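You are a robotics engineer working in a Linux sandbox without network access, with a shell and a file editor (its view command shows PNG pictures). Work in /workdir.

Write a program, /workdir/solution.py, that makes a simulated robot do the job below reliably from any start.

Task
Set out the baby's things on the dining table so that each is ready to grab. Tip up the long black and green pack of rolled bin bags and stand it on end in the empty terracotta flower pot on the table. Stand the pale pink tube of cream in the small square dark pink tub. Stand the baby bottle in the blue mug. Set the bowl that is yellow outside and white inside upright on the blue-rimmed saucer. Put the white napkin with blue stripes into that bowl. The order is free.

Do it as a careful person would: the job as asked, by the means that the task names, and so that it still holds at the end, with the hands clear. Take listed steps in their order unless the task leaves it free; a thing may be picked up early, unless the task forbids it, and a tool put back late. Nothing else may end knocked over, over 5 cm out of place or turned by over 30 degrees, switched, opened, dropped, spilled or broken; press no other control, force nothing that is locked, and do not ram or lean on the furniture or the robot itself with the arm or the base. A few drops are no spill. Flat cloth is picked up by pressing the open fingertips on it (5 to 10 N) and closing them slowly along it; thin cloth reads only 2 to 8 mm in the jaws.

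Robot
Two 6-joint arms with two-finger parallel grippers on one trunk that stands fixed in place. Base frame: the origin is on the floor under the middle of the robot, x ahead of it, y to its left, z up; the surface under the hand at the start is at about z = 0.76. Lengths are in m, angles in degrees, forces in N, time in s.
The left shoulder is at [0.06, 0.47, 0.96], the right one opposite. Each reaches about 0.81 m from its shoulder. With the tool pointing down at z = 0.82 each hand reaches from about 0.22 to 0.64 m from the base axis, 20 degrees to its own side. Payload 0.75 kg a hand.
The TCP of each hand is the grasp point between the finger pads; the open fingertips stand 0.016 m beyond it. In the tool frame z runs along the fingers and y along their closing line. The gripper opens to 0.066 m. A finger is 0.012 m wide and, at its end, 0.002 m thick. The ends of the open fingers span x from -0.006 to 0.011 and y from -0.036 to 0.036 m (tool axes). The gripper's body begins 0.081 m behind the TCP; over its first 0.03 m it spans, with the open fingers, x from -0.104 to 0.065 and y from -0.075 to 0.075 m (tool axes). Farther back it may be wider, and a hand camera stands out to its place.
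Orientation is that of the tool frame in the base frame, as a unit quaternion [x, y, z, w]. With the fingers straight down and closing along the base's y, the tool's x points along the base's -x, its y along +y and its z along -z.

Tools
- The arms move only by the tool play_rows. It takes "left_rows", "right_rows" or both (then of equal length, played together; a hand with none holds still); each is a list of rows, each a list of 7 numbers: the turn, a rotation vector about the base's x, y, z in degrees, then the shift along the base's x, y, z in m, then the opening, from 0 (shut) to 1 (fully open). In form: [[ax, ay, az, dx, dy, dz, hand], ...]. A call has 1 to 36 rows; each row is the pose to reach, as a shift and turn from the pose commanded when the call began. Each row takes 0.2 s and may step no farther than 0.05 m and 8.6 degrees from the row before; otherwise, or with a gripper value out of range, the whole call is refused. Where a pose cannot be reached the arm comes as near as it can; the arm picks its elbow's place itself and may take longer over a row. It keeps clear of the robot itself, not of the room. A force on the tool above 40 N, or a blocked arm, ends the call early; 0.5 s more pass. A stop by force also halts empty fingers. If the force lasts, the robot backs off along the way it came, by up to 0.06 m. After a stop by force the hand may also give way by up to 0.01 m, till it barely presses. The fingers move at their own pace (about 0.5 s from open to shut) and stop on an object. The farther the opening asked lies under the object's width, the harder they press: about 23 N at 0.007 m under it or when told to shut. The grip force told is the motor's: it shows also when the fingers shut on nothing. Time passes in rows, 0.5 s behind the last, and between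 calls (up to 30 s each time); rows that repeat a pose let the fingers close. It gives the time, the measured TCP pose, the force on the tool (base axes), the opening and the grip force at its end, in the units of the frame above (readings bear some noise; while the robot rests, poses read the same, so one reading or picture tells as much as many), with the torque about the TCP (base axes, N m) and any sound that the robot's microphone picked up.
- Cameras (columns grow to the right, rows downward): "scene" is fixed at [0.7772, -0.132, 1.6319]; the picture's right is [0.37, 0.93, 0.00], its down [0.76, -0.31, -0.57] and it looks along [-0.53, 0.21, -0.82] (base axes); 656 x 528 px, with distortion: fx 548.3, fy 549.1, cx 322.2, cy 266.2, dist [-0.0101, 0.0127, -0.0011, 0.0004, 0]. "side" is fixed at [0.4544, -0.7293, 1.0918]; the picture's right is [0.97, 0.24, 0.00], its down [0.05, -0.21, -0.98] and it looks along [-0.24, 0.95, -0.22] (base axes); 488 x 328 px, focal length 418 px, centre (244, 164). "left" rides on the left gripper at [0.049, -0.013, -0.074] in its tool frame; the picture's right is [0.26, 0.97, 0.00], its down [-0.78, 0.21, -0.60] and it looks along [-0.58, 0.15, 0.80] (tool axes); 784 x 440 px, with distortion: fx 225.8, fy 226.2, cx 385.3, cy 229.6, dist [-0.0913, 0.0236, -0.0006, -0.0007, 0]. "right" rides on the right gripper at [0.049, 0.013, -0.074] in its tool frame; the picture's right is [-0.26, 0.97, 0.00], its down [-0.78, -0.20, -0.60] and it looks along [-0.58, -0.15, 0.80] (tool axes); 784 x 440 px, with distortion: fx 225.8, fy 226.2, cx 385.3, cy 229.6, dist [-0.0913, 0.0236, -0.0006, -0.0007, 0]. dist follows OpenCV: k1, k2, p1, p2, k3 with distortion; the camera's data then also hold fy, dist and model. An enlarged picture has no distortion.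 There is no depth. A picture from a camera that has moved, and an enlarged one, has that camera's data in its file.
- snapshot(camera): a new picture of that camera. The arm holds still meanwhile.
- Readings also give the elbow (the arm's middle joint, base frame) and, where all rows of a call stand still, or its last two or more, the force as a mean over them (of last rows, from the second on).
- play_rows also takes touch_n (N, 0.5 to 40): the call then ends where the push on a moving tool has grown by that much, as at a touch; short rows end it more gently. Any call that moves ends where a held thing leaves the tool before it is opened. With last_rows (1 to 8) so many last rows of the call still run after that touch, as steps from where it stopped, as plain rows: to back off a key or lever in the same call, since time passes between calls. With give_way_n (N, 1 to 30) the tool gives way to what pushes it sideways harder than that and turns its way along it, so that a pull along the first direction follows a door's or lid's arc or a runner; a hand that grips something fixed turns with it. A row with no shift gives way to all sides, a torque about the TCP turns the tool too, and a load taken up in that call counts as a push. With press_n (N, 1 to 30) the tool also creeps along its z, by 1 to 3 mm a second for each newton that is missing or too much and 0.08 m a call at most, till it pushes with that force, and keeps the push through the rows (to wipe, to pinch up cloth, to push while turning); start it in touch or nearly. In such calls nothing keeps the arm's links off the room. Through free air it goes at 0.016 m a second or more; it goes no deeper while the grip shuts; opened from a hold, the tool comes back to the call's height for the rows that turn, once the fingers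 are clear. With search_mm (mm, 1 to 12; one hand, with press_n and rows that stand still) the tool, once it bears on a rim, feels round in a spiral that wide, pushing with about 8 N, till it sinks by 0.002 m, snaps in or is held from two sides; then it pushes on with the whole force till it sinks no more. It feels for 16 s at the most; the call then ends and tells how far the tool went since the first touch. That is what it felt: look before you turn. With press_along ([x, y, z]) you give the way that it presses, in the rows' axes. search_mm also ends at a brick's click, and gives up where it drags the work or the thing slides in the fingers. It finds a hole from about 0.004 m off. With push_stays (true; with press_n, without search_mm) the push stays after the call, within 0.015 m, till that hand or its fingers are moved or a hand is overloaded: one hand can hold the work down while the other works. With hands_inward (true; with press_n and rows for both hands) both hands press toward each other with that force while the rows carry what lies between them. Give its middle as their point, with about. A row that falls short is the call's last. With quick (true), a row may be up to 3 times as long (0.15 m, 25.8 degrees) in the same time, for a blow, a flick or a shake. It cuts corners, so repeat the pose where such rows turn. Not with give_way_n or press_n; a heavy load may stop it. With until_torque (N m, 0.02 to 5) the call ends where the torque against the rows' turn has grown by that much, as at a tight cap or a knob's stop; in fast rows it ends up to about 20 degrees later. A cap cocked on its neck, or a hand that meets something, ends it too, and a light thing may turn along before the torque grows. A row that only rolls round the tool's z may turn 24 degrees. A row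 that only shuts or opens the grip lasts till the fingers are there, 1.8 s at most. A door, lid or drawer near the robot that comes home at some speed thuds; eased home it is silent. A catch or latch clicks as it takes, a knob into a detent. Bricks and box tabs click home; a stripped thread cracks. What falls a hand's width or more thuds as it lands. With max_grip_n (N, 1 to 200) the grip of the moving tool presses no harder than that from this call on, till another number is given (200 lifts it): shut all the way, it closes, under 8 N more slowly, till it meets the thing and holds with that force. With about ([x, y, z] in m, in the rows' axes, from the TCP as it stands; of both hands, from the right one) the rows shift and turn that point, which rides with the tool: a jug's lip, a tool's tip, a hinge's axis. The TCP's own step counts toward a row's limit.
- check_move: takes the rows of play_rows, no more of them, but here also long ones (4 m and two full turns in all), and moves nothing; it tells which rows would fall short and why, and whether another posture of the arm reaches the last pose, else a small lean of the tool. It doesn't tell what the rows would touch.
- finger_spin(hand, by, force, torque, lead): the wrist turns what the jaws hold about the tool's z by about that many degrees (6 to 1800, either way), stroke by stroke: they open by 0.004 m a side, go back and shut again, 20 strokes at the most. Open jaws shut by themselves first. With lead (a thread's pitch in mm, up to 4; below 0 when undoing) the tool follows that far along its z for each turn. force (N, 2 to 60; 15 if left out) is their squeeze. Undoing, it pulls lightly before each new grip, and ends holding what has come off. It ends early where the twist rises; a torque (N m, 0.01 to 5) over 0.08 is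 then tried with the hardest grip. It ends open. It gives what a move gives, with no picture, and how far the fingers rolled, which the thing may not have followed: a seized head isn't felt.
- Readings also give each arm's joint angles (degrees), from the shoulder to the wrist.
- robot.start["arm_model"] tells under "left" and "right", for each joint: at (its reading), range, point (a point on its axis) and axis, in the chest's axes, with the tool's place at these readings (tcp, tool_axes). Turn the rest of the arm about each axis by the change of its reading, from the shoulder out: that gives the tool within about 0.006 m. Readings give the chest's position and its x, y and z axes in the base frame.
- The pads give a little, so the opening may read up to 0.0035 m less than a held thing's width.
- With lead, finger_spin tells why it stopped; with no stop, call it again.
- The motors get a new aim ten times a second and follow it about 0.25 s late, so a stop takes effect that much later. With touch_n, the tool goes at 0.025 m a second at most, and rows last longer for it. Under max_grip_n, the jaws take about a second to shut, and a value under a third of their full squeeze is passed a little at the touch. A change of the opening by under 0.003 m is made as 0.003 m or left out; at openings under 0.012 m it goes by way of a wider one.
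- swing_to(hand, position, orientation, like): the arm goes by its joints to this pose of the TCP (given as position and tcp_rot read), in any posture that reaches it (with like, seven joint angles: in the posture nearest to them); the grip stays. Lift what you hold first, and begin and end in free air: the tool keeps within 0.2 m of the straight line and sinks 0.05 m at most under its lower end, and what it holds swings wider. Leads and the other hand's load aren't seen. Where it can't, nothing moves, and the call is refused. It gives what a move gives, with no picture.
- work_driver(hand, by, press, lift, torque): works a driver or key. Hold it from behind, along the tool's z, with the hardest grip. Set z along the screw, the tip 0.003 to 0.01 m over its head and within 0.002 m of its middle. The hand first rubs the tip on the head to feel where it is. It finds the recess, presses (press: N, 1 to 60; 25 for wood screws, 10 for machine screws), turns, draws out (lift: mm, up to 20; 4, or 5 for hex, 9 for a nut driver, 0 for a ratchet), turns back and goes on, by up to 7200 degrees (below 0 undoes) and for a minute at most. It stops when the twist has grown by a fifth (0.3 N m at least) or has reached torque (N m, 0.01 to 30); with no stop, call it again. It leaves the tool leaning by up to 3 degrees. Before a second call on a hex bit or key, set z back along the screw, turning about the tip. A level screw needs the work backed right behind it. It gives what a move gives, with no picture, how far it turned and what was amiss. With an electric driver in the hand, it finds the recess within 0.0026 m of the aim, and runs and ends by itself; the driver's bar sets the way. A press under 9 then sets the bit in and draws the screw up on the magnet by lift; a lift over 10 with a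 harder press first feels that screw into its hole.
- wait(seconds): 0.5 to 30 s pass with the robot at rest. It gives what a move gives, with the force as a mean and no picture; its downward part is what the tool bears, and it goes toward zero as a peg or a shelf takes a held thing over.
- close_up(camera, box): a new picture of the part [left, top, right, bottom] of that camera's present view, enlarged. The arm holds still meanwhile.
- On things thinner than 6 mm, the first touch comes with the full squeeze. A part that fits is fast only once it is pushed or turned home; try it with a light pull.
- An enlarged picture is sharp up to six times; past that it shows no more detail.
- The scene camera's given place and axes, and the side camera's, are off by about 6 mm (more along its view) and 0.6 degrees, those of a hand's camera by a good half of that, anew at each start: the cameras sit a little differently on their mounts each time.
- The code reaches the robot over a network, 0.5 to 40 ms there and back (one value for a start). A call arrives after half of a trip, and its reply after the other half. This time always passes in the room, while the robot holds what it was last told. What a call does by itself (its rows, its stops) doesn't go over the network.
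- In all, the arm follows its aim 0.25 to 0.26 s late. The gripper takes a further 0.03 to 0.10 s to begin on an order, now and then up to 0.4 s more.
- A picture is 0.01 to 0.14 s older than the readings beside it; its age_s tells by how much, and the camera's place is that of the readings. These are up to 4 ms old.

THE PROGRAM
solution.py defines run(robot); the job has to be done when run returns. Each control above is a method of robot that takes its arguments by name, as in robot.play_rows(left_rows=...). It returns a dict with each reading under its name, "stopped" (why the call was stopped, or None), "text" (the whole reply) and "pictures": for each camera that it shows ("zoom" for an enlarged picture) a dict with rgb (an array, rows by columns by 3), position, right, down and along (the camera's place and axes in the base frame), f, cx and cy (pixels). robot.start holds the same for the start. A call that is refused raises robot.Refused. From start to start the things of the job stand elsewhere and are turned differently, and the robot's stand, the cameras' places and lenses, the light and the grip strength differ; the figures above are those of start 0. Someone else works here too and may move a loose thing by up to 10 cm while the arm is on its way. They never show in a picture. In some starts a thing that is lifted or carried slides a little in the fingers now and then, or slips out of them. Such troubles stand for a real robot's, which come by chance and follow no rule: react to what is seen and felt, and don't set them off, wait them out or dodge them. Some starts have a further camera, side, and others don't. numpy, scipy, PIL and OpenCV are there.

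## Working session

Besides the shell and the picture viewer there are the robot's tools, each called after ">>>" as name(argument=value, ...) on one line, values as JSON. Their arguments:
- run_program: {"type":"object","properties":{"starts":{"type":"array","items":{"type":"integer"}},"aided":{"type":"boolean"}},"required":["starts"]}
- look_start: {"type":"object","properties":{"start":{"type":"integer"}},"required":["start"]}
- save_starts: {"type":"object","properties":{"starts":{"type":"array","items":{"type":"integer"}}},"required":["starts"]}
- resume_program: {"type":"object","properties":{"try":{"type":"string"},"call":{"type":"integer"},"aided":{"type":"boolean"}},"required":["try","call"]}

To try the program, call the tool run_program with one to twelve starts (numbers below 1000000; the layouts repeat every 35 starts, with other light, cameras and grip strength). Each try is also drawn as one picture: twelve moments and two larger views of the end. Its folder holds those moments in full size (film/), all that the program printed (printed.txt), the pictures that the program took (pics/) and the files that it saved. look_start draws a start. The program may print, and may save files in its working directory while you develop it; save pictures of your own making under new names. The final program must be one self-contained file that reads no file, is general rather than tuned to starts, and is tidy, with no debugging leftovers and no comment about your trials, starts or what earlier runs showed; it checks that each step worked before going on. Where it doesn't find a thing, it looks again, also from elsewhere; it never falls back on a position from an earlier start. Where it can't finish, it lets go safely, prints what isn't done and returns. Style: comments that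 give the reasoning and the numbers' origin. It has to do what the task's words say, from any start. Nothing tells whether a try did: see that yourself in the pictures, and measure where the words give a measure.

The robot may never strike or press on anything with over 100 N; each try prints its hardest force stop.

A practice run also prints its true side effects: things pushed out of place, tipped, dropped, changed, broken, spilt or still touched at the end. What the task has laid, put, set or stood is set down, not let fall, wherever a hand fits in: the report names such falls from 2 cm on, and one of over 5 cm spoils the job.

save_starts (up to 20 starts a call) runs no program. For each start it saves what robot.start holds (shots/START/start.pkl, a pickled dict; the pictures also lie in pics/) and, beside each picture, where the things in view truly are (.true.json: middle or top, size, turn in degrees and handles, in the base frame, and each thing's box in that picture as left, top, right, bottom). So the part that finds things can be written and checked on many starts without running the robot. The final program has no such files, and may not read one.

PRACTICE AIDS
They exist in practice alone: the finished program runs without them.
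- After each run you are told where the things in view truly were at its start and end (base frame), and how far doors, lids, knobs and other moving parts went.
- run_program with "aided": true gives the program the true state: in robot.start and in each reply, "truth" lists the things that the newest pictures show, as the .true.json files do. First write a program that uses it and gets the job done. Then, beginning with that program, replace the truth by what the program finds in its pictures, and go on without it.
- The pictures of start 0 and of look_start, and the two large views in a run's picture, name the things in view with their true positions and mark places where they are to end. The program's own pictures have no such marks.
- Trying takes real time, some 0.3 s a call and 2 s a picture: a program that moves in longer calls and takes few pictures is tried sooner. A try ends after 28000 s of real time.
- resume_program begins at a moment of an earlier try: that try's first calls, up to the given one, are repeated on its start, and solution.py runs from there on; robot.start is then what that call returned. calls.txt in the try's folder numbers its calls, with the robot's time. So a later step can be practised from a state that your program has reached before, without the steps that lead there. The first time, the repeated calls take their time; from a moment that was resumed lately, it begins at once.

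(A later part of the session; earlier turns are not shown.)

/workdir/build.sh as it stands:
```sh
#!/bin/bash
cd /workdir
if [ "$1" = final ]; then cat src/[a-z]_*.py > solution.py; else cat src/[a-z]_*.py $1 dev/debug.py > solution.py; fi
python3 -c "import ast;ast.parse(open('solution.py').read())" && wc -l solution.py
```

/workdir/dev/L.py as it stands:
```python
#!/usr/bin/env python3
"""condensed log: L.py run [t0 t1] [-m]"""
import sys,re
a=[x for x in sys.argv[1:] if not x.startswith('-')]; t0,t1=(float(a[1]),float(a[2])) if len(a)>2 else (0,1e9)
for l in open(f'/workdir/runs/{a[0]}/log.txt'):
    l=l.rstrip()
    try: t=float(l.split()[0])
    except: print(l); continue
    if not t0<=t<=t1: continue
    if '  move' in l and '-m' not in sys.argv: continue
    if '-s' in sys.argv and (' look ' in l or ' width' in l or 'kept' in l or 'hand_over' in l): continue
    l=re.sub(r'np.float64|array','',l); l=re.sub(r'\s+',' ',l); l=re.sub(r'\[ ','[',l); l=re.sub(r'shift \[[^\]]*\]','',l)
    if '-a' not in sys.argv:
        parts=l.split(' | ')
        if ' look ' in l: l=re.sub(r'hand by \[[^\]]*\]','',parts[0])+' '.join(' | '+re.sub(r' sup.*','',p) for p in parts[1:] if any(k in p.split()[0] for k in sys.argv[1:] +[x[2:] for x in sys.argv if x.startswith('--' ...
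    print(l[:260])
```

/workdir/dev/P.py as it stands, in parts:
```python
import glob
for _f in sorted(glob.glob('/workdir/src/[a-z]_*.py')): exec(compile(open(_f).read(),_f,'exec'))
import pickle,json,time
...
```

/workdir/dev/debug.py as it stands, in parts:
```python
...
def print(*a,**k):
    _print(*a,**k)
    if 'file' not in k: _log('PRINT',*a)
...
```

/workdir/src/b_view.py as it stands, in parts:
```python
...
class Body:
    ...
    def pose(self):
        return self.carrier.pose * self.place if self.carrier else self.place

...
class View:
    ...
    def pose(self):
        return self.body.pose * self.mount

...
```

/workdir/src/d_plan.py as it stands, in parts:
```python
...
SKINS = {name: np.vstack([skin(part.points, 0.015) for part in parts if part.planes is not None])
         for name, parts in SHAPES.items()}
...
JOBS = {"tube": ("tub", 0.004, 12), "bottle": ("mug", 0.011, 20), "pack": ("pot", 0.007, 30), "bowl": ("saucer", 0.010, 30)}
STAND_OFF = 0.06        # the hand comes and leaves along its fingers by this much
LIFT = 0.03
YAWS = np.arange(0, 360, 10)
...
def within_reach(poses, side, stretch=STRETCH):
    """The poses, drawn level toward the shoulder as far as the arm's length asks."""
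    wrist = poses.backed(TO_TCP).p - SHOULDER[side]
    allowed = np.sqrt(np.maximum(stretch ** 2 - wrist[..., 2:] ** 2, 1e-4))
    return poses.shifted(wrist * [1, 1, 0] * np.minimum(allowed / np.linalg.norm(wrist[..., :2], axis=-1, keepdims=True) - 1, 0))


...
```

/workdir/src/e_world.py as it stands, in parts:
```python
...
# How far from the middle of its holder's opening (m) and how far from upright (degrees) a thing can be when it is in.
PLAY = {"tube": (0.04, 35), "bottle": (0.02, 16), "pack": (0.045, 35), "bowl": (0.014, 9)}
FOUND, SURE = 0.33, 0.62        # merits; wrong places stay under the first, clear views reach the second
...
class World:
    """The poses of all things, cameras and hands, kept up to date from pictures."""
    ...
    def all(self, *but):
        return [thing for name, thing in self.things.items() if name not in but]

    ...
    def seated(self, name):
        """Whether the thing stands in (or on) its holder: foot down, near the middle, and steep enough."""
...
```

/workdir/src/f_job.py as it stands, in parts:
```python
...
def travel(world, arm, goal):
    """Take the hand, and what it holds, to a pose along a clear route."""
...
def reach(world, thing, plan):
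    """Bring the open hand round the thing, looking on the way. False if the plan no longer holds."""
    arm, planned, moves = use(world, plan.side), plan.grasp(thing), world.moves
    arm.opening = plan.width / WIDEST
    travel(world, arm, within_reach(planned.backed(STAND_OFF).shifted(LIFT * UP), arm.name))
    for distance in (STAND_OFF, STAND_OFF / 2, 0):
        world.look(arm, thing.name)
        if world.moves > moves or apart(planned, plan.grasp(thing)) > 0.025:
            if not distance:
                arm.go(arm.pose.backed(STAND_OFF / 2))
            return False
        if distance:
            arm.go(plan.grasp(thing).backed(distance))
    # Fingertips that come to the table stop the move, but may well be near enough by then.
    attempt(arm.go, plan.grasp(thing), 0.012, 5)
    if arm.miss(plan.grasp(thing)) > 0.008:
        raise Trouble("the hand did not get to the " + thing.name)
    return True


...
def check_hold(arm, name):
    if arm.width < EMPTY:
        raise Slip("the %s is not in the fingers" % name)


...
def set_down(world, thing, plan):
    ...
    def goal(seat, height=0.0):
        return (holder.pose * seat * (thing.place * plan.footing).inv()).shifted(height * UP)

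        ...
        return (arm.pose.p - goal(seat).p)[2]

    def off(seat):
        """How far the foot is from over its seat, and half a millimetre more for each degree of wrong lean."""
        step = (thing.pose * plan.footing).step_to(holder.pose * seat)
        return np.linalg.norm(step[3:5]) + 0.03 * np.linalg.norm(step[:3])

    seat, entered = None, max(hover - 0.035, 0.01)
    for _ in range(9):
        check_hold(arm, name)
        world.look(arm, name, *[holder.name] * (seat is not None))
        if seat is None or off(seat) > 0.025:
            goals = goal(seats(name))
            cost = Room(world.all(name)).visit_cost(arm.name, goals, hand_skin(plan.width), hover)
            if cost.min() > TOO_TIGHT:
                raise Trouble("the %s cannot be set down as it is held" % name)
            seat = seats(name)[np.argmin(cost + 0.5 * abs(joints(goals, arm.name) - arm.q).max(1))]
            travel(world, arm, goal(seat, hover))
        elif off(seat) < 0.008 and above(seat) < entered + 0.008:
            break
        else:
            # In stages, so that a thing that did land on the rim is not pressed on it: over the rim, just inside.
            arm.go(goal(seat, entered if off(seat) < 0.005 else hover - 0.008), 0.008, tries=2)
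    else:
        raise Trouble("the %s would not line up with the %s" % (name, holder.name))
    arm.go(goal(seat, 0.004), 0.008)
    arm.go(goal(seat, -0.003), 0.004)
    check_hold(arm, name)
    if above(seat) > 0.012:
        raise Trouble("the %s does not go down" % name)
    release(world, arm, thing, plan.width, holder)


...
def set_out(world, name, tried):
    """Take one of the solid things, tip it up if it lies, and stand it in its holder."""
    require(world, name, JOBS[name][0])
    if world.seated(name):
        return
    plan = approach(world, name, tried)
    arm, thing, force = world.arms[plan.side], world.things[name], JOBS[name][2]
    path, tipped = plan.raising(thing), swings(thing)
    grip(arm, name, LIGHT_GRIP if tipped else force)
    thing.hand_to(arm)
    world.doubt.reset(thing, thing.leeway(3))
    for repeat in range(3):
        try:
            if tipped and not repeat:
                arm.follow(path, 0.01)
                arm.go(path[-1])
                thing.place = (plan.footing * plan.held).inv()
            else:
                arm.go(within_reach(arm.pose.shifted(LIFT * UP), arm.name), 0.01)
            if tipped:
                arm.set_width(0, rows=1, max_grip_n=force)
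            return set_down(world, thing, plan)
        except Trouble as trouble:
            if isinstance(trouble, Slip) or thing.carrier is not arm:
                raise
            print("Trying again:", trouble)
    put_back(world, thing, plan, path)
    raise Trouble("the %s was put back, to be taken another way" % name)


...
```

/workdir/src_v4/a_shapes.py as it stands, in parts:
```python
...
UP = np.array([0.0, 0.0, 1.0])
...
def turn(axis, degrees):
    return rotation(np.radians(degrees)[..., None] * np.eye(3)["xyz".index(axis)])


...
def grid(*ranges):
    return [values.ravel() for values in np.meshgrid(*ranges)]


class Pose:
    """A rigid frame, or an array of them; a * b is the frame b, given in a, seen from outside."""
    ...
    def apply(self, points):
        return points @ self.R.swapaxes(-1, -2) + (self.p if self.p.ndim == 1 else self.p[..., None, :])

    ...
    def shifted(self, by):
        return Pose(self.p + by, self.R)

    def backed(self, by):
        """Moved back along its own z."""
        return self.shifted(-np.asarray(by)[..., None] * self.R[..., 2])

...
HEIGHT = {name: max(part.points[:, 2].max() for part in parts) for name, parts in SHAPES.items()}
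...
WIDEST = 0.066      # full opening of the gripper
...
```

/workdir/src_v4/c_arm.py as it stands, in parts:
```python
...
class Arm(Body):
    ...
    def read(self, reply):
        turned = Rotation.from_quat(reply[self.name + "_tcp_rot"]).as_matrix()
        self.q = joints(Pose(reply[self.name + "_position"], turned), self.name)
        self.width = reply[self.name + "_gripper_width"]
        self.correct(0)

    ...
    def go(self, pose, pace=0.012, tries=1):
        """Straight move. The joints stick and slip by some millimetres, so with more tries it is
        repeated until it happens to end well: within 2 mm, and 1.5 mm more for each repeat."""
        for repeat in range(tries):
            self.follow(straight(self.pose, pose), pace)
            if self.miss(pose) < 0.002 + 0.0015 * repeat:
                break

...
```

View /workdir/runs/025_start43/film.png

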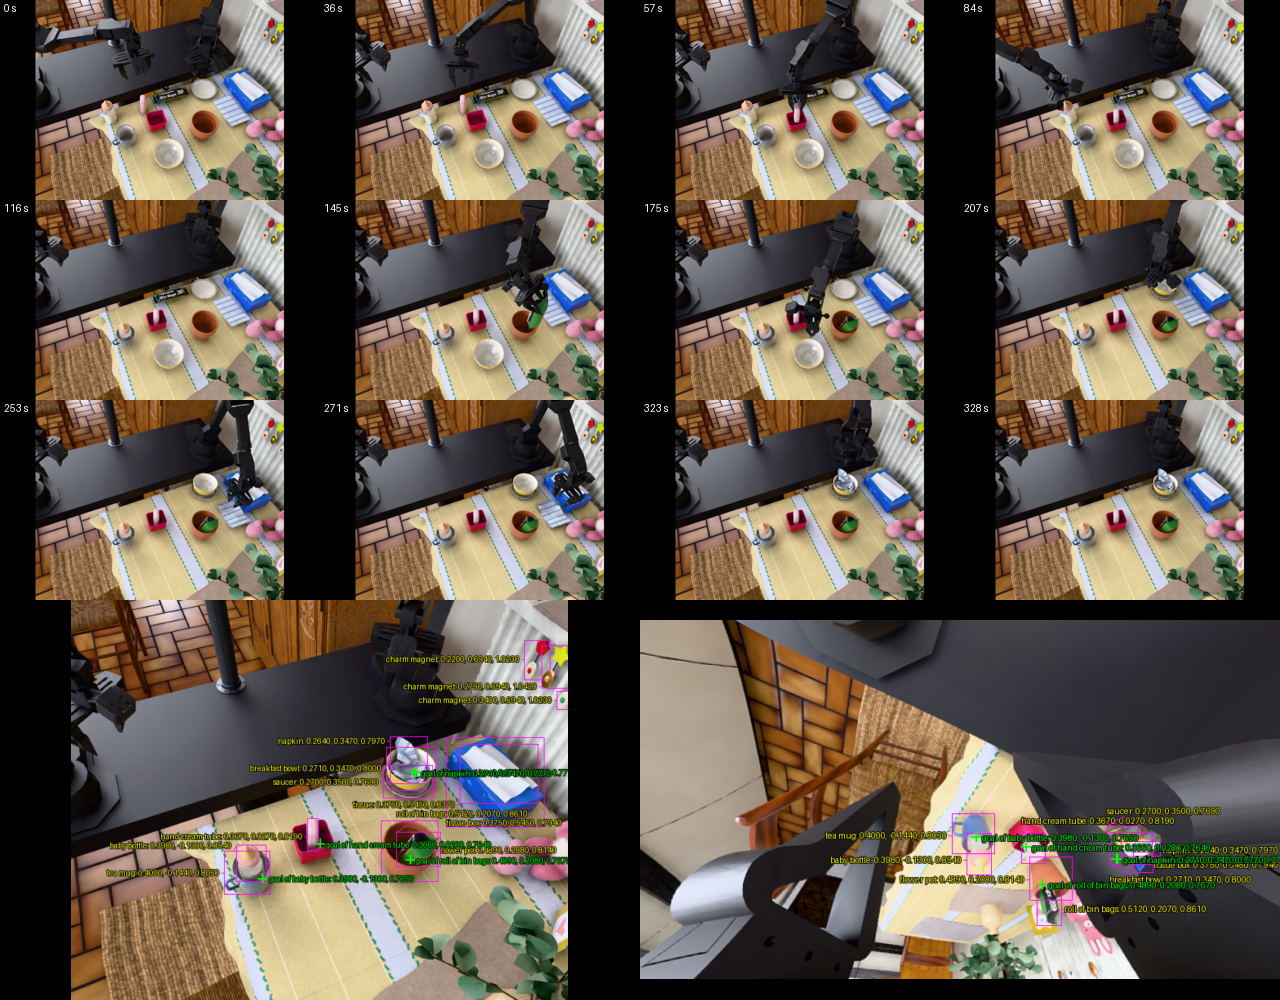

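```bash
cd /workdir && python3 dev/L.py 025_start99 145 222 -m -u --pack | cut -c1-230; grep -h BOWL runs/025_*/log.txt | cut -c1-60
```

```text
145.7 #97 move left to [252.9 92.1 879.2] tilt 29 len 323 top 1063 err [0. -0.5 -0.3] [-1.5 -0.8 -2.3] w 60.3
145.7 #100 look 17 left  [-0.2 1. -0. ]  | pack err [-1.9 -2.7 -0.3] tilt 90/2 z 0.786 sup tube 0.97/25 sup bottle 0.77/56
148.0 #101 move left to [253.3 93.9 849.1] tilt 29 len 28 top 877 err [0.2 0.2 0.2] [1.3 1.2 -0.6] w 60.3
148.0 #104 seek pack 0.14 3.3s ->0.61 by [41.9 -45.9 0.4] tilt 90
148.0 #104 look 18 left  [-0.7 0.5 1.1]  | pack err [-1.9 -3.2 -0.1] tilt 90/1 z 0.786 sup tube 0.96/22 sup bottle 0.77/56
148.0 #104 PLAN pack left cost 22.0 (([-8.7, -0.5, -99.6]), ([0., 0., 133.]), ([-70.4, 6.2, -70.7]), (0.066))
165.7 #106 move left to [255.9 79.7 875.7] tilt 5 len 100 top 906 err [-0.6 0.3 -0.2] [-1.3 0.4 4.1] w 66.0
165.7 #109 look 19 left  [0.7 -1.3 1.2]  sup tube 0.93/26 sup bottle 0.78/56
167.9 #110 move left to [258. 80.2 845.5] tilt 6 len 36 top 881 err [-0.3 0.2 0.1] [-0.1 1.3 1.2] w 66.0
167.9 #113 look 20 left  [0. 0.4 0.2]  sup tube 0.92/26 sup bottle 0.77/56
170.3 #114 move left to [255.6 80.2 815.6] tilt 7 len 31 top 847 err [0. -0.5 -0.2] [0.1 -0.2 1.6] w 66.0
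170.3 #117 look 21 left  [0.1 0.2 0.6]  sup tube 0.98/21 sup bottle 0.81/53
172.8 #118 move left to [252.3 80. 785.8] tilt 7 len 32 top 818 err [0.1 0.3 -0. ] [0.4 -0.1 -0.2] w 66.0
175.9 #119 width 0 -> 46.6 force 9.1 hand moved [-0.9 0.6 -2.4]
179.0 #120 move left to [252.3 80. 882.6] tilt 21 len 97 top 883 err [0.9 0.5 -0.2] [0.7 -0.3 -5.7] w 46.3
180.2 #121 move left to [252.3 80. 882.6] tilt 21 len 6 top 883 err [0.1 -0.1 0. ] [0.4 0.4 0. ] w 46.2
181.3 #122 width 0 -> 45.9 force 32.1 hand moved [-0.6 -0.5 0.5]
181.3 #125 seek saucer 0.34 0.7s kept
181.3 #125 look 22 left  [-0.2 2.6 -1.8]  | pack* err [1.2 -4.9 0.9] tilt 16/75 z 0.854 sup tube 0.96/26 sup bottle 0.79/56 sup pack 0.64/88
190.3 #127 move left to [357.2 204.2 1013.3] tilt 45 len 341 top 1042 err [-0.2 0.5 0.2] [1.1 1.3 0.4] w 44.0
190.3 #130 look 23 left  [1.6 -1.2 0.4]  | tissue box err [-3.8 0.3 8.1] tilt 0/0 z 0.794  | pack* err [0.4 -2.4 1.9] tilt 16/103 z 0.976 sup tube 0.95/33 sup bottle 0.71/84 sup pack 0.61/101
192.6 #131 move left to [352. 198.9 1009.3] tilt 38 len 11 top 1014 err [0.2 0.5 -0.2] [-0.1 -2.2 -4.4] w 44.0
193.7 #132 move left to [352. 198.9 1009.3] tilt 38 len 5 top 1009 err [0.2 0.7 -0.1] [-1.1 0.2 -1.7] w 44.0
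193.7 #135 seek pack 0.53 0.5s kept
193.7 #135 look 24 left  [-0.4 -0.7 -0.9]  | tissue box err [-3.6 0.2 8.1] tilt 0/0 z 0.794  | pack* err [0. -1.8 0.2] tilt 8/96 z 0.971 sup tube 0.94/33 sup bottle 0.73/85 sup pack 0.59/99
196.4 #136 move left to [351.5 198. 1009.7] tilt 39 len 3 top 1010 err [0.3 -0.7 0. ] [0.8 0.4 0.2] w 44.0
196.4 #139 seek pack 0.52 0.5s kept
196.4 #139 look 25 left  [0. -0.5 -0.2]  | tissue box err [-3.7 0.2 8.1] tilt 0/0 z 0.794  | pack* err [0.6 -1. -0.2] tilt 8/97 z 0.974 sup tube 0.97/32 sup bottle 0.72/85 sup pack 0.57/98
199.4 #140 move left to [351.2 197.1 983.3] tilt 39 len 26 top 1010 err [-0.5 -0.7 0.2] [-1.4 1.1 6.5] w 44.0
200.6 #141 move left to [351.2 197.1 983.3] tilt 39 len 7 top 990 err [-0.2 0.2 0. ] [-0.5 -0.6 -0.3] w 44.0
200.6 #144 seek pack 0.44 0.4s kept
200.6 #144 look 26 left  [0. -0.3 -0.3]  | pack* err [-0. -6.2 -0.4] tilt 15/97 z 0.947 sup tube 0.96/32 sup bottle 0.68/84 sup pack 0.49/88
203.7 #145 move left to [351.3 197.1 1009.3] tilt 35 len 27 top 1009 err [0.1 0.2 -0.2] [1.4 -0.7 -2.2] w 44.0
204.8 #146 move left to [351.3 197.1 1009.3] tilt 35 len 3 top 1009 err [0.5 0.2 -0.1] [0.1 -0.1 -2.4] w 44.0
204.8 #149 seek pack 0.52 0.4s kept
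204.8 #149 look 27 left  [0.1 0.1 0.3]  | tissue box err [-3.4 0.3 8.1] tilt 0/0 z 0.794  | pack* err [0. -2.5 -0.2] tilt 5/92 z 0.973 sup tube 0.97/32 sup bottle 0.73/85 sup pack 0.57/98
207.2 #150 move left to [351.6 197.3 1009.8] tilt 40 len 3 top 1010 err [-0. -0.2 0.2] [0.7 0.6 -1.3] w 44.0
207.2 #153 seek pack 0.52 0.5s kept
207.2 #153 look 28 left  [-0.1 -0. -0.3]  | tissue box err [-3.7 0.3 8.1] tilt 0/0 z 0.794  | pack* err [0.6 -1.4 -0.6] tilt 9/97 z 0.973 sup tube 0.96/32 sup bottle 0.70/86 sup pack 0.57/98
210.5 #154 move left to [351.6 197.5 983. ] tilt 40 len 25 top 1008 err [-0.4 -0.4 0.3] [-2. 0.4 5.6] w 44.0
211.7 #155 move left to [351.6 197.5 983. ] tilt 40 len 6 top 989 err [-0.3 -0.1 -0.3] [-0.6 -0.1 -0.1] w 44.0
211.7 #158 seek pack 0.46 0.5s kept
211.7 #158 look 29 left  [-0. -0.2 0.1]  | tissue box err [-3.4 0.3 8.1] tilt 0/0 z 0.794  | pack* err [0. -5.3 -1.1] tilt 13/98 z 0.948 sup tube 0.97/32 sup bottle 0.69/84 sup pack 0.51/88
214.8 #159 move left to [351.5 197.1 1009.6] tilt 36 len 27 top 1010 err [0.5 0.8 0.1] [1.8 -0.7 -5.2] w 44.0
215.9 #160 move left to [351.5 197.1 1009.6] tilt 36 len 6 top 1010 err [0.2 -0.2 0.1] [0.5 -0.4 0.9] w 44.0
215.9 #163 seek pack 0.50 0.5s kept
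215.9 #163 look 30 left  [0.1 -0.1 0.2]  | tissue box err [-3.4 0.3 8.1] tilt 0/0 z 0.794  | pack* err [0. -1.8 -0.3] tilt 6/94 z 0.976 sup tube 0.97/32 sup bottle 0.73/85 sup pack 0.55/100
218.4 #164 move left to [351.9 197. 1009.9] tilt 40 len 1 top 1011 err [0.1 -0.2 -0.1] [0.4 0.8 0.4] w 44.0
218.4 #164 PRINT Trying again: the pack would not line up with the pot
220.1 #165 move left to [352.3 197.9 1040.4] tilt 39 len 30 top 1040 err [-0.1 0.3 0.1] [0.7 0.1 -0.5] w 44.0
221.2 #166 width 0 -> 44.0 force 32.3 hand moved [-0. 0.1 0.6]
221.2 #169 look 31 left  [0.2 0.3 0.2]  | tissue box err [-3.3 0.3 8.1] tilt 0/0 z 0.794  | pack* err [0. -1.3 -0.3] tilt 10/97 z 1.005 sup tube 0.97/33 sup bottle 0.78/85 sup pack 0.62/98
260.0 #192 BOWL share 0.000 out 0.0 cm2 [0. 0. 0.] table 405
263.7 #196 BOWL share 0.000 out 0.0 cm2 [0. 0. 0.] table 412
323.0 #222 BOWL share 0.342 out 6.1 cm2 [-6.   0.6  0. ] tab
269.0 #187 BOWL share 0.229 out 0.0 cm2 [0. 0. 0.] table 0 [
265.9 #191 BOWL share 0.308 out 0.0 cm2 [0. 0. 0.] table 0 [
297.4 #214 BOWL share 0.301 out 0.7 cm2 [-0.1  0.7  0. ] tab
271.8 #203 BOWL share 0.186 out 0.0 cm2 [0. 0. 0.] table 0 [
283.8 #211 BOWL share 0.000 out 1.9 cm2 [1.8 0.7 0. ] table 
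347.6 #242 BOWL share 0.173 out 0.0 cm2 [0. 0. 0.] table 0 [
280.1 #193 BOWL share 0.362 out 2.1 cm2 [0.3 2.1 0. ] table 
357.4 #230 BOWL share 0.061 out 0.0 cm2 [0. 0. 0.] table 0 [
267.9 #198 BOWL share 0.378 out 0.0 cm2 [0. 0. 0.] table 0 [
279.6 #200 BOWL share 0.000 out 0.0 cm2 [0. 0. 0.] table 451
338.0 #226 BOWL share 0.273 out 0.0 cm2 [0. 0. 0.] table 0 [
270.6 #195 BOWL share 0.284 out 2.9 cm2 [-1.   2.7  0. ] tab
505.3 #408 BOWL share 0.153 out 0.0 cm2 [0. 0. 0.] table 0 [
```

```bash
cd /workdir && python3 - <<'E'
import cv2,numpy as np
o=[]
for k in (25,26):
    im=cv2.imread(f'runs/025_start99/look0{k}.jpg')
    a=cv2.resize(im[120:360,300:520],None,fx=2,fy=2,interpolation=cv2.INTER_CUBIC)
    b=cv2.resize(im[40:280,656+130:656+350],None,fx=2,fy=2,interpolation=cv2.INTER_CUBIC)
    c=im[0:480,656+488+60:656+488+724]
    o.append(np.hstack([a,b,c]))
cv2.imwrite('view/a.png',np.vstack(o))
E
```

```text
(no output)
```

View /workdir/view/a.png

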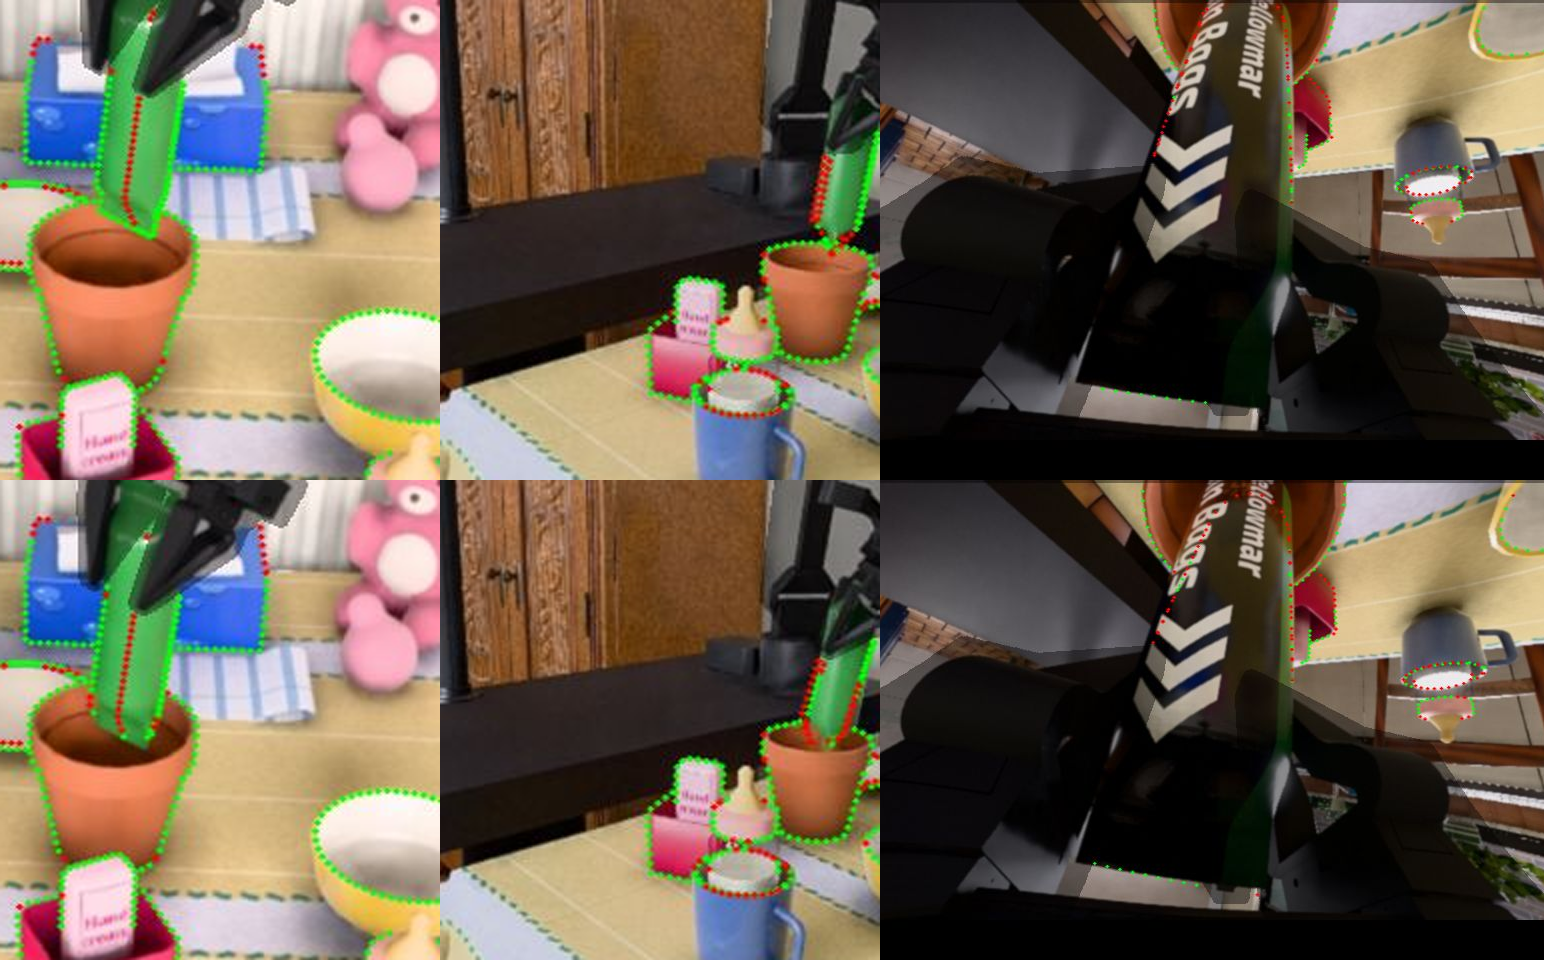

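```bash
cd /workdir && for s in 92 94; do echo == $s; t=$(grep "PLAN pack" runs/025_start$s/log.txt | tail -1 | awk '{print $1}'); python3 dev/L.py 025_start$s $t $(python3 -c "print($t+62)") -m --pack --pot | cut -c1-200 | tail -22; done; grep -h "PRINT\|PLAN" runs/025_start94/log.txt | cut -c1-100
```

```text
== 92
124.3 #98 width 0 -> 48.1 force 8.0 hand moved [0.9 -0.1 -0.2]
127.8 #99 move left to [277.7 158.8 890.9] tilt 20 len 105 top 891 err [-0.1 0.1 -0.6] [-0.5 -1.7 -1.8] w 47.5
128.9 #100 move left to [277.7 158.8 890.9] tilt 20 len 3 top 891 err [0.5 0.1 0.1] [0.2 0.6 -0.8] w 47.5
130.1 #101 width 0 -> 47.0 force 31.0 hand moved [0.1 0.2 0.1]
130.1 #104 look 18 left  [-0.2 0.6 1. ]  | pack* err [-0.6 -1.3 -4.5] tilt 28/63 z 0.848 
139.2 #106 move left to [486.1 141.2 1036.6] tilt 40 len 395 top 1064 err [-0.6 0.5 -0.4] [0. -0.2 -1.9] w 46.7
139.2 #109 look 19 left  [2.3 5.2 0.7]  | pack* err [0.1 -1.3 -2.3] tilt 6/86 z 0.984 
141.5 #110 move left to [490.1 139.5 1026.8] tilt 35 len 11 top 1035 err [-0. -0.1 0.1] [-0.4 0.4 0.9] w 46.7
141.5 #113 look 20 left  [0.6 0.5 0.1]  | pack* err [0. -0. -0.5] tilt 9/82 z 0.976 
143.5 #114 move left to [490.6 138.8 1026.2] tilt 35 len 2 top 1028 err [0.5 0.3 0.1] [0.8 -0.1 -5.6] w 46.7
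144.6 #115 move left to [490.6 138.8 1026.2] tilt 35 len 6 top 1026 err [0.4 0.5 0. ] [0.6 -0.5 -5.7] w 46.7
144.6 #118 look 21 left  [0.2 0.2 0.6]  | pack* err [0. 0.8 -1.1] tilt 10/82 z 0.970 
147.0 #119 move left to [490.7 138.9 999.1] tilt 35 len 22 top 1021 err [-0.5 -0. -0.1] [-0.5 -0.8 2.8] w 46.7
148.1 #120 move left to [490.7 138.9 999.1] tilt 35 len 3 top 1002 err [0.1 -0. -0. ] [-1.5 1.6 -0.6] w 46.7
148.1 #123 look 22 left  [-0.1 -0.3 -0.2]  | pack* err [-0.3 0.1 -1.4] tilt 9/82 z 0.947 
152.1 #124 move left to [490.7 139.1 917.6] tilt 35 len 81 top 998 err [-0.5 -0.6 0.4] [-1. 2.7 9.1] w 46.7
154.1 #125 move left to [490.7 139.1 910.6] tilt 35 len 16 top 927 err [-0.2 -0.4 -0.2] [-0.1 -0.1 3.3] w 46.7
155.6 #126 width 66 -> 65.9 force 0.0 hand moved [0.8 -1. -1.1]
157.7 #127 move left to [458.2 128. 961.7] tilt 35 len 60 top 962 err [0.7 0.4 0. ] [1.5 -0.1 -6. ] w 65.9
157.7 #130 seek pack 0.48 3.8s kept
157.7 #130 look 23 left  [-1.1 -0.9 0.3]  | pack* err [13.4 3.7 -2.1] tilt 17/64 z 0.855 
157.7 #130 PLAN bowl left cost 10.6 (([32.6, -55.6, -76.5]), ([39.2, 46.7, 56. ]), ([32.6, -55.9, -76.3]), (0.036))
== 94
110.9 #86 PLAN pack left cost 16.2 (([0.2, -70.4, -71.1]), ([0., 0., 143.]), ([-50. , 0. , -86.6]), (0.066))
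117.5 #87 move right to [170. -320. 1060.] tilt 0 len 354 top 1060 err [0.8 -1.2 -0.4] [0.1 -0.4 14.1] w 66.0
126.0 #89 move left to [275.1 216. 859.5] tilt 45 len 250 top 1062 err [-0.1 -0.1 -0.2] [-1.8 0.8 -1. ] w 66.0
126.0 #92 seek pack 0.48 3.9s kept
126.0 #92 look 16 left  [-0.9 1.3 -2. ]  | pack err [0.1 3.7 0.7] tilt 90/2 z 0.786 
132.5 #93 move left to [279. 204.2 829.6] tilt 45 len 31 top 857 err [0. -0.2 0. ] [1.4 -1.1 1. ] w 66.0
132.5 #96 seek pack 0.47 3.6s kept
132.5 #96 look 17 left  [-0.3 -0.1 0. ]  | pack err [1.1 3.6 0.6] tilt 90/2 z 0.786 
138.6 #97 move left to [278.4 183. 808.2] tilt 45 len 30 top 831 err [0.2 0.1 0.2] [0.8 0.1 -0.6] w 66.0
138.6 #100 seek pack 0.45 3.5s ->0.51 by [3.2 -2.8 -0.8] tilt 89
138.6 #100 look 18 left  [0.5 -0.3 0.4]  | pack err [4.5 0.6 -0.1] tilt 89/2 z 0.786 
144.9 #101 move left to [279.8 158.7 785.3] tilt 46 len 33 top 808 err [0.2 0. -0.2] [-0.9 1.9 -0.3] w 66.0
146.1 #102 move left to [279.8 158.7 785.3] tilt 46 len 2 top 785 err [-0. -0. -0.1] [0.3 -1. -1. ] w 66.0
149.3 #103 width 0 -> 48.3 force 7.3 hand moved [-0.4 -1.4 0.1]
156.3 #105 move left to [279.8 158.7 890.1] tilt 4 len 105 top 890 err [-0. -0.3 0. ] [0.6 -1.6 1.9] w 48.1
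157.5 #106 move left to [279.8 158.7 890.1] tilt 4 len 3 top 892 err [0.2 -0.1 0.1] [0.8 1.8 -1.5] w 47.8
158.6 #107 width 0 -> 47.6 force 23.9 hand moved [-0. 0.2 -0.1]
158.6 #110 seek pack 0.36 0.6s kept
158.6 #110 look 19 left  [1.5 1.5 1.2]  | pack* err [1.7 -8.8 -18.3] tilt 29/67 z 0.849 
167.9 #112 move left to [410.9 148.8 1048.4] tilt 24 len 326 top 1075 err [-0.3 0.6 -0.3] [0.5 0. -3.9] w 46.7
167.9 #115 seek pack 0.48 0.5s kept
167.9 #115 look 20 left  [0.8 2.3 -0.6]  | pack* err [0.4 -1.4 -3.9] tilt 12/102 z 0.997 
 17.8 #11 PLAN tube left cost 7.3 (array([ 45.7, -20.3, -86.6]), array([ 0.,  0., 92.]), array([-50.
 65.5 #50 PLAN bottle right cost 3.4 (array([ 12.9,  22.4, -96.6]), array([  0.,   0., 124.]), array
110.9 #86 PLAN pack left cost 16.2 (array([  0.2, -70.4, -71.1]), array([  0.,   0., 143.]), array([
187.5 #131 PLAN bowl left cost 4.1 (array([ 30. , -21.6, -92.9]), array([-10.6,  60.1,  56. ]), arra
194.4 #132 PRINT Trouble: stopped in row 20 (left hand): the held thing left the tool; the commanded
200.2 #140 PLAN bowl left cost 4.7 (array([ 17.6, -20.9, -96.2]), array([-39.2,  46.7,  56. ]), arra
241.7 #160 PRINT Trouble: stopped in row 21 (left hand): the held thing left the tool; the commanded
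253.1 #170 PLAN bowl left cost 2.3 (array([-12.5,  27.6, -95.3]), array([ 46.7, -39.2,  56. ]), arra
361.2 #237 PRINT All five things are set out.
```

```bash
cd /workdir && python3 dev/L.py 025_start94 165 256 -m --pack --pot --bowl | cut -c1-220; for s in 43 79 47 86 90 91 92 94 95 96 98 99; do grep " look " runs/025_start$s/log.txt | tail -1 | grep -o "pack\* err [^|]*z [0-9.]*"; done
```

```text
167.9 #112 move left to [410.9 148.8 1048.4] tilt 24 len 326 top 1075 err [-0.3 0.6 -0.3] [0.5 0. -3.9] w 46.7
167.9 #115 seek pack 0.48 0.5s kept
167.9 #115 look 20 left  [0.8 2.3 -0.6]  | pack* err [0.4 -1.4 -3.9] tilt 12/102 z 0.997 
174.1 #116 move left to [364.1 130.9 1032.9] tilt 21 len 95 top 1061 err [0.1 1.7 0.1] [-0.4 -0.2 -5.8] w 46.7
174.1 #119 look 21 left  [1.3 -0.5 0.9]  | pack* err [1.1 -2.4 -1.6] tilt 8/98 z 0.982 
177.2 #120 move left to [362.8 131.3 995. ] tilt 21 len 33 top 1028 err [-0.1 0.1 -0.2] [-1.1 1.7 1.4] w 46.7
178.3 #121 move left to [362.8 131.3 995. ] tilt 21 len 2 top 996 err [-0.6 -0.7 -0.2] [1. -1.1 5.9] w 46.7
178.3 #124 look 22 left  [-0.1 -0.4 0.4]  | pack* err [1.7 -1.6 -2.1] tilt 10/100 z 0.955 
182.3 #125 move left to [362.9 131.5 913.6] tilt 21 len 88 top 1001 err [-0.2 -0.4 0.1] [-1. 3.8 3.4] w 46.7
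183.9 #126 move left to [362.9 131.5 906.6] tilt 21 len 11 top 917 err [-0.1 -0. 0.1] [0.4 -1.4 0.9] w 46.7
185.4 #127 width 66 -> 65.5 force 0.1 hand moved [0. -2.1 0.5]
187.5 #128 move left to [342.2 132.8 964. ] tilt 21 len 60 top 964 err [0.7 0.3 -0.1] [0. 1.5 -3. ] w 65.5
187.5 #131 look 23 left  [-0. -1.3 0.6]  | pack* err [-0.6 -1.1 -0.5] tilt 9/101 z 0.860 
187.5 #131 PLAN bowl left cost 4.1 (([30. , -21.6, -92.9]), ([-10.6, 60.1, 56. ]), ([30.1, -21.7, -92.9]), (0.036))
194.4 #132 REPLY [] t: 194.4 | left_position: [0.43, 0.1842, 1.0402] | left_tcp_rot: [0.847, 0.504, 0.131, 0.106] | left_wrist_force: [0.8, -2.1, -0.5] | left_moment: [-0.16, -0.27, -0.04] | left_gripper_width: 0.0357 | 
194.4 #132 move left to [567.2 135.8 901.7] tilt 22 len 427 top 1042 err [43.2 -19.7 -118. ] [-140.4 43.5 141.7] w 35.7
194.4 #132 PRINT Trouble: stopped in row 20 (left hand): the held thing left the tool; the commanded pose is now the measured one
200.2 #134 move left to [170. 320. 1060.] tilt 0 len 293 top 1060 err [0.1 -0.6 0.3] [-0.7 0. 1.8] w 65.5
200.2 #137 seek pack 0.06 3.0s ->0.36 by [56.4 5.7 -6.5] tilt 22
200.2 #137 look 24 left  [-1.1 1.2 -0.9]  | pack* err [10.5 -3.1 -1.6] tilt 27/63 z 0.854 
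200.2 #140 seek bottle 0.50 2.1s kept
200.2 #140 seek pack 0.45 2.5s kept
200.2 #140 look 25 right  [-1.5 -2.5 1.5]  | pack* err [10. -4.6 -1. ] tilt 28/63 z 0.854 
200.2 #140 PLAN bowl left cost 4.7 (([17.6, -20.9, -96.2]), ([-39.2, 46.7, 56. ]), ([17.7, -21.1, -96.1]), (0.036))
217.0 #142 move left to [546.1 122.5 903.7] tilt 16 len 528 top 1061 err [0.3 -0. 0.2] [-0.5 -0.3 -2.9] w 35.7
217.0 #145 seek pack 0.22 2.3s kept
217.0 #145 look 26 left  [0.7 3.2 -7.9]  | pack* err [9. -4.6 -1.4] tilt 28/63 z 0.854 
221.3 #146 move left to [547.6 121.1 873.7] tilt 16 len 20 top 893 err [0.3 0. -0.1] [0.3 1. -0.6] w 35.7
221.3 #149 look 27 left  [-0.3 -0.3 -0.2]  | pack* err [8.7 -4.3 -1.5] tilt 28/63 z 0.854 
223.5 #150 move left to [552.9 114.7 844.9] tilt 16 len 29 top 873 err [0.1 -0.1 0. ] [-0.3 0.2 1.1] w 35.7
223.5 #153 seek pack 0.17 2.5s kept
223.5 #153 look 28 left  [-0.2 -0.1 -0.1]  | pack* err [8.6 -3.8 -1.9] tilt 28/63 z 0.854 
228.1 #154 move left to [558.2 108.5 816. ] tilt 16 len 31 top 846 err [-0.4 0.1 0.3] [-1. -0.3 -0.7] w 35.7
230.1 #155 width 0 -> 3.5 force 24.2 hand moved [0.7 -1.1 -0.5]
231.8 #156 move left to [557.9 107.1 844.9] tilt 16 len 30 top 845 err [1.5 2. -0.3] [-5. 3.1 -20.5] w 3.5
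231.8 #159 seek pack 0.16 2.1s kept
231.8 #159 look 29 left  [-0. -0. -0.1]  | bowl* err [0.5 0.2 0. ] tilt 2/2 z 0.802  | pack* err [8.9 -3.5 -2.3] tilt 28/63 z 0.854 
241.7 #160 REPLY [] t: 241.7 | left_position: [0.4545, 0.3325, 0.8953] | left_tcp_rot: [0.227, 0.966, -0.102, -0.07] | left_wrist_force: [-0.6, 1.3, -0.2] | left_moment: [-0.05, 0.02, -0.01] | left_gripper_width: 0.0 | l
241.7 #160 move left to [361.9 341.9 852.4] tilt 14 len 434 top 878 err [0.4 1.5 15.6] [91.1 -12.1 42.6] w 0.0
241.7 #160 PRINT Trouble: stopped in row 21 (left hand): the held thing left the tool; the commanded pose is now the measured one
243.7 #161 width 25 -> 25.1 force 0.0 hand moved [-0.2 -0.4 0. ]
246.7 #162 move left to [461.9 342.2 952.9] tilt 15 len 60 top 953 err [0. 0.6 0.2] [1.3 -0.3 -5.9] w 25.1
248.4 #163 move left to [463.2 341.9 1007. ] tilt 16 len 60 top 1007 err [0.1 0.3 -0. ] [1.6 0.5 0.3] w 25.1
253.1 #164 move left to [170. 320. 1060.] tilt 0 len 300 top 1060 err [-0.4 -1.2 -0.6] [-0.2 -0. 11.6] w 65.8
253.1 #167 seek bowl found [448.1 325.6 792.8]
253.1 #167 seek pack 0.43 3.1s kept
253.1 #167 look 30 left  [1.3 -1.8 9.6]  | pack* err [8.6 -3.2 -1.6] tilt 28/63 z 0.854 
253.1 #170 seek pack 0.45 2.9s kept
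253.1 #170 look 31 right  [-0.1 -0.2 0.5]  | pack* err [8.2 -4.2 -1. ] tilt 29/63 z 0.854 
253.1 #170 PLAN bowl left cost 2.3 (([-12.5, 27.6, -95.3]), ([46.7, -39.2, 56. ]), ([-12.5, 27.6, -95.3]), (0.036))
pack* err [-0.2  0.1 -0.2] tilt 11/80 z 0.861
pack* err [-1.4 -1.5 -1.2] tilt 11/80 z 0.861
pack* err [-0.2 -0.8 -7.9] tilt 13/80 z 0.861
pack* err [ 0.  -1.4 -0.7] tilt 11/101 z 0.860
pack* err [ 1.2 -1.2 -1.1] tilt 12/79 z 0.861
pack* err [-0.6 -2.5  1.8] tilt 12/80 z 0.861
pack* err [ 0.   2.3 -6.3] tilt 24/64 z 0.855
pack* err [ 0.5 -5.3 -5.8] tilt 31/63 z 0.854
pack* err [-0.6 -1.9 -2.3] tilt 11/80 z 0.861
pack* err [ 0.4 -0.5 -0.9] tilt 13/79 z 0.861
pack* err [-1.  -5.5  1.5] tilt 6/80 z 0.861
pack* err [-1.  -0.8 -0.2] tilt 14/79 z 0.861
```

View /workdir/runs/025_start92/film.png

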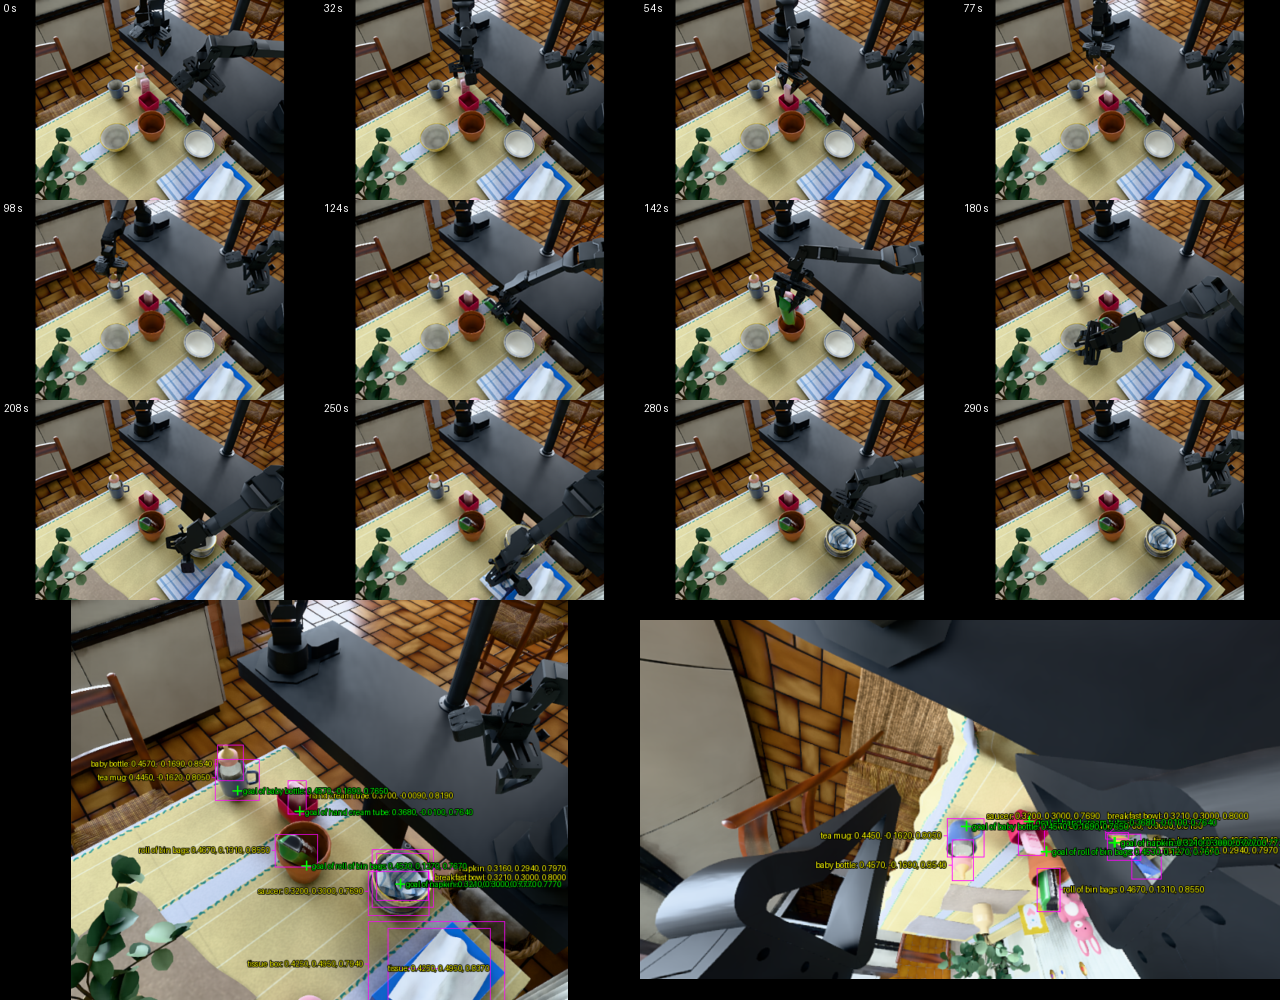

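```bash
cd /workdir && cat > dev/sub.py <<'E'
def sub(f,a,b,n=1):
    s=open(f).read(); assert s.count(a)==n,(f,a,s.count(a)); open(f,'w').write(s.replace(a,b))
A,B,C,D,E,F=['/workdir/src/'+x for x in('a_shapes.py','b_view.py','c_arm.py','d_plan.py','e_world.py','f_job.py')]
E
python3 - <<'X'
import sys; sys.path.insert(0,'dev')
from sub import *
sub(F,'''    arm.opening = plan.width / WIDEST
    travel(world, arm, within_reach(planned.backed(STAND_OFF).shifted(LIFT * UP), arm.name))
''','''    travel(world, arm, within_reach(planned.backed(STAND_OFF).shifted(LIFT * UP), arm.name))
    arm.opening = plan.width / WIDEST       # only now: at first the fingers may still be round what they let go
''')
sub(F,'''    for _ in range(9):
        check_hold(arm, name)
''','''    for repeat in range(9):
        # A thing with play in its holder need not be exact, and the pictures are less sure once its foot is hidden.
        leeway = max(0.008, PLAY[name][0] * (0.25 + 0.04 * repeat))
        check_hold(arm, name)
''')
sub(F,'''        elif off(seat) < 0.008 and above''','''        elif off(seat) < leeway and above''')
sub(F,'''entered if off(seat) < 0.005 else''','''entered if off(seat) < 0.6 * leeway else''')
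sub(F,'''    arm.go(goal(seat, -0.003), 0.004)
''','''    arm.go(goal(seat, -0.003), 0.004, tries=2)
''')
sub(E,'''"pack": (0.045, 35)''','''"pack": (0.045, 21)''')
X
sed -n '/^def set_down/,/^def put_back/p' src/f_job.py
cat > dev/x_lean.py <<'E'


# practice: the pack is first left leaning far, and has to be stood anew
_seats = seats
_first = [True]
def seats(name):
    if name == "pack" and _first[0] and any(isinstance(t.carrier, Arm) for t in _W[0].all()):
        yaw, toward = grid(YAWS, [-1, 1])
        return Pose(JOBS[name][1] * UP, turn("z", yaw)) * Pose(np.outer(toward, [-0.018, 0, 0]), turn("y", 12 * toward))
    return _seats(name)
_W = []
_release = release
def release(world, arm, thing, width, carrier=None):
    if carrier: _first[0] = False
    _release(world, arm, thing, width, carrier)
_surv = World.survey
def _surv2(self):
    _W.append(self); _surv(self)
World.survey = _surv2
World.undone = lambda self: [n for n in ("tube", "pack") if not self.seated(n)]
E
./build.sh dev/x_lean.py
```

```text
def set_down(world, thing, plan):
    """Carry the thing over its holder, line it up by eye, lower it and let go."""
    name, arm = thing.name, world.arms[plan.side]
    holder, hover = world.things[JOBS[name][0]], hover_height(name)

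    def goal(seat, height=0.0):
        return (holder.pose * seat * (thing.place * plan.footing).inv()).shifted(height * UP)

    def above(seat):
        return (arm.pose.p - goal(seat).p)[2]

    def off(seat):
        """How far the foot is from over its seat, and half a millimetre more for each degree of wrong lean."""
        step = (thing.pose * plan.footing).step_to(holder.pose * seat)
        return np.linalg.norm(step[3:5]) + 0.03 * np.linalg.norm(step[:3])

    seat, entered = None, max(hover - 0.035, 0.01)
    for repeat in range(9):
        # A thing with play in its holder need not be exact, and the pictures are less sure once its foot is hidden.
        leeway = max(0.008, PLAY[name][0] * (0.25 + 0.04 * repeat))
        check_hold(arm, name)
        world.look(arm, name, *[holder.name] * (seat is not None))
        if seat is None or off(seat) > 0.025:
            goals = goal(seats(name))
            cost = Room(world.all(name)).visit_cost(arm.name, goals, hand_skin(plan.width), hover)
            if cost.min() > TOO_TIGHT:
                raise Trouble("the %s cannot be set down as it is held" % name)
            seat = seats(name)[np.argmin(cost + 0.5 * abs(joints(goals, arm.name) - arm.q).max(1))]
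            travel(world, arm, goal(seat, hover))
        elif off(seat) < leeway and above(seat) < entered + 0.008:
            break
        else:
            # In stages, so that a thing that did land on the rim is not pressed on it: over the rim, just inside.
            arm.go(goal(seat, entered if off(seat) < 0.6 * leeway else hover - 0.008), 0.008, tries=2)
    else:
        raise Trouble("the %s would not line up with the %s" % (name, holder.name))
    arm.go(goal(seat, 0.004), 0.008)
    arm.go(goal(seat, -0.003), 0.004, tries=2)
    check_hold(arm, name)
    if above(seat) > 0.012:
        raise Trouble("the %s does not go down" % name)
    release(world, arm, thing, plan.width, holder)


def put_back(world, thing, plan, path):
1736 solution.py
```

```bash
cd /workdir && python3 - <<'X'
import sys; sys.path.insert(0,'dev')
from sub import *
sub(F,'''                arm.go(within_reach(arm.pose.shifted(LIFT * UP), arm.name), 0.01)
''','''                lift(world, arm, thing)
''')
sub(F,'''def set_down(world, thing, plan):''','''def lift(world, arm, thing):
    """Raise a held thing off the table, or right out of its holder if it is in that."""
    holder = world.things[JOBS[thing.name][0]]
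    foot = min(thing.pose.apply(SKINS[thing.name]), key=lambda point: point[2]) - holder.pose.p
    rise = max(LIFT, (HEIGHT[holder.name] + 0.02 - foot[2]) * (np.hypot(*foot[:2]) < 0.05))
    arm.go(within_reach(arm.pose.shifted(rise * UP), arm.name), 0.01)


def set_down(world, thing, plan):''')
X
./build.sh dev/x_lean.py
```

```text
1744 solution.py
```

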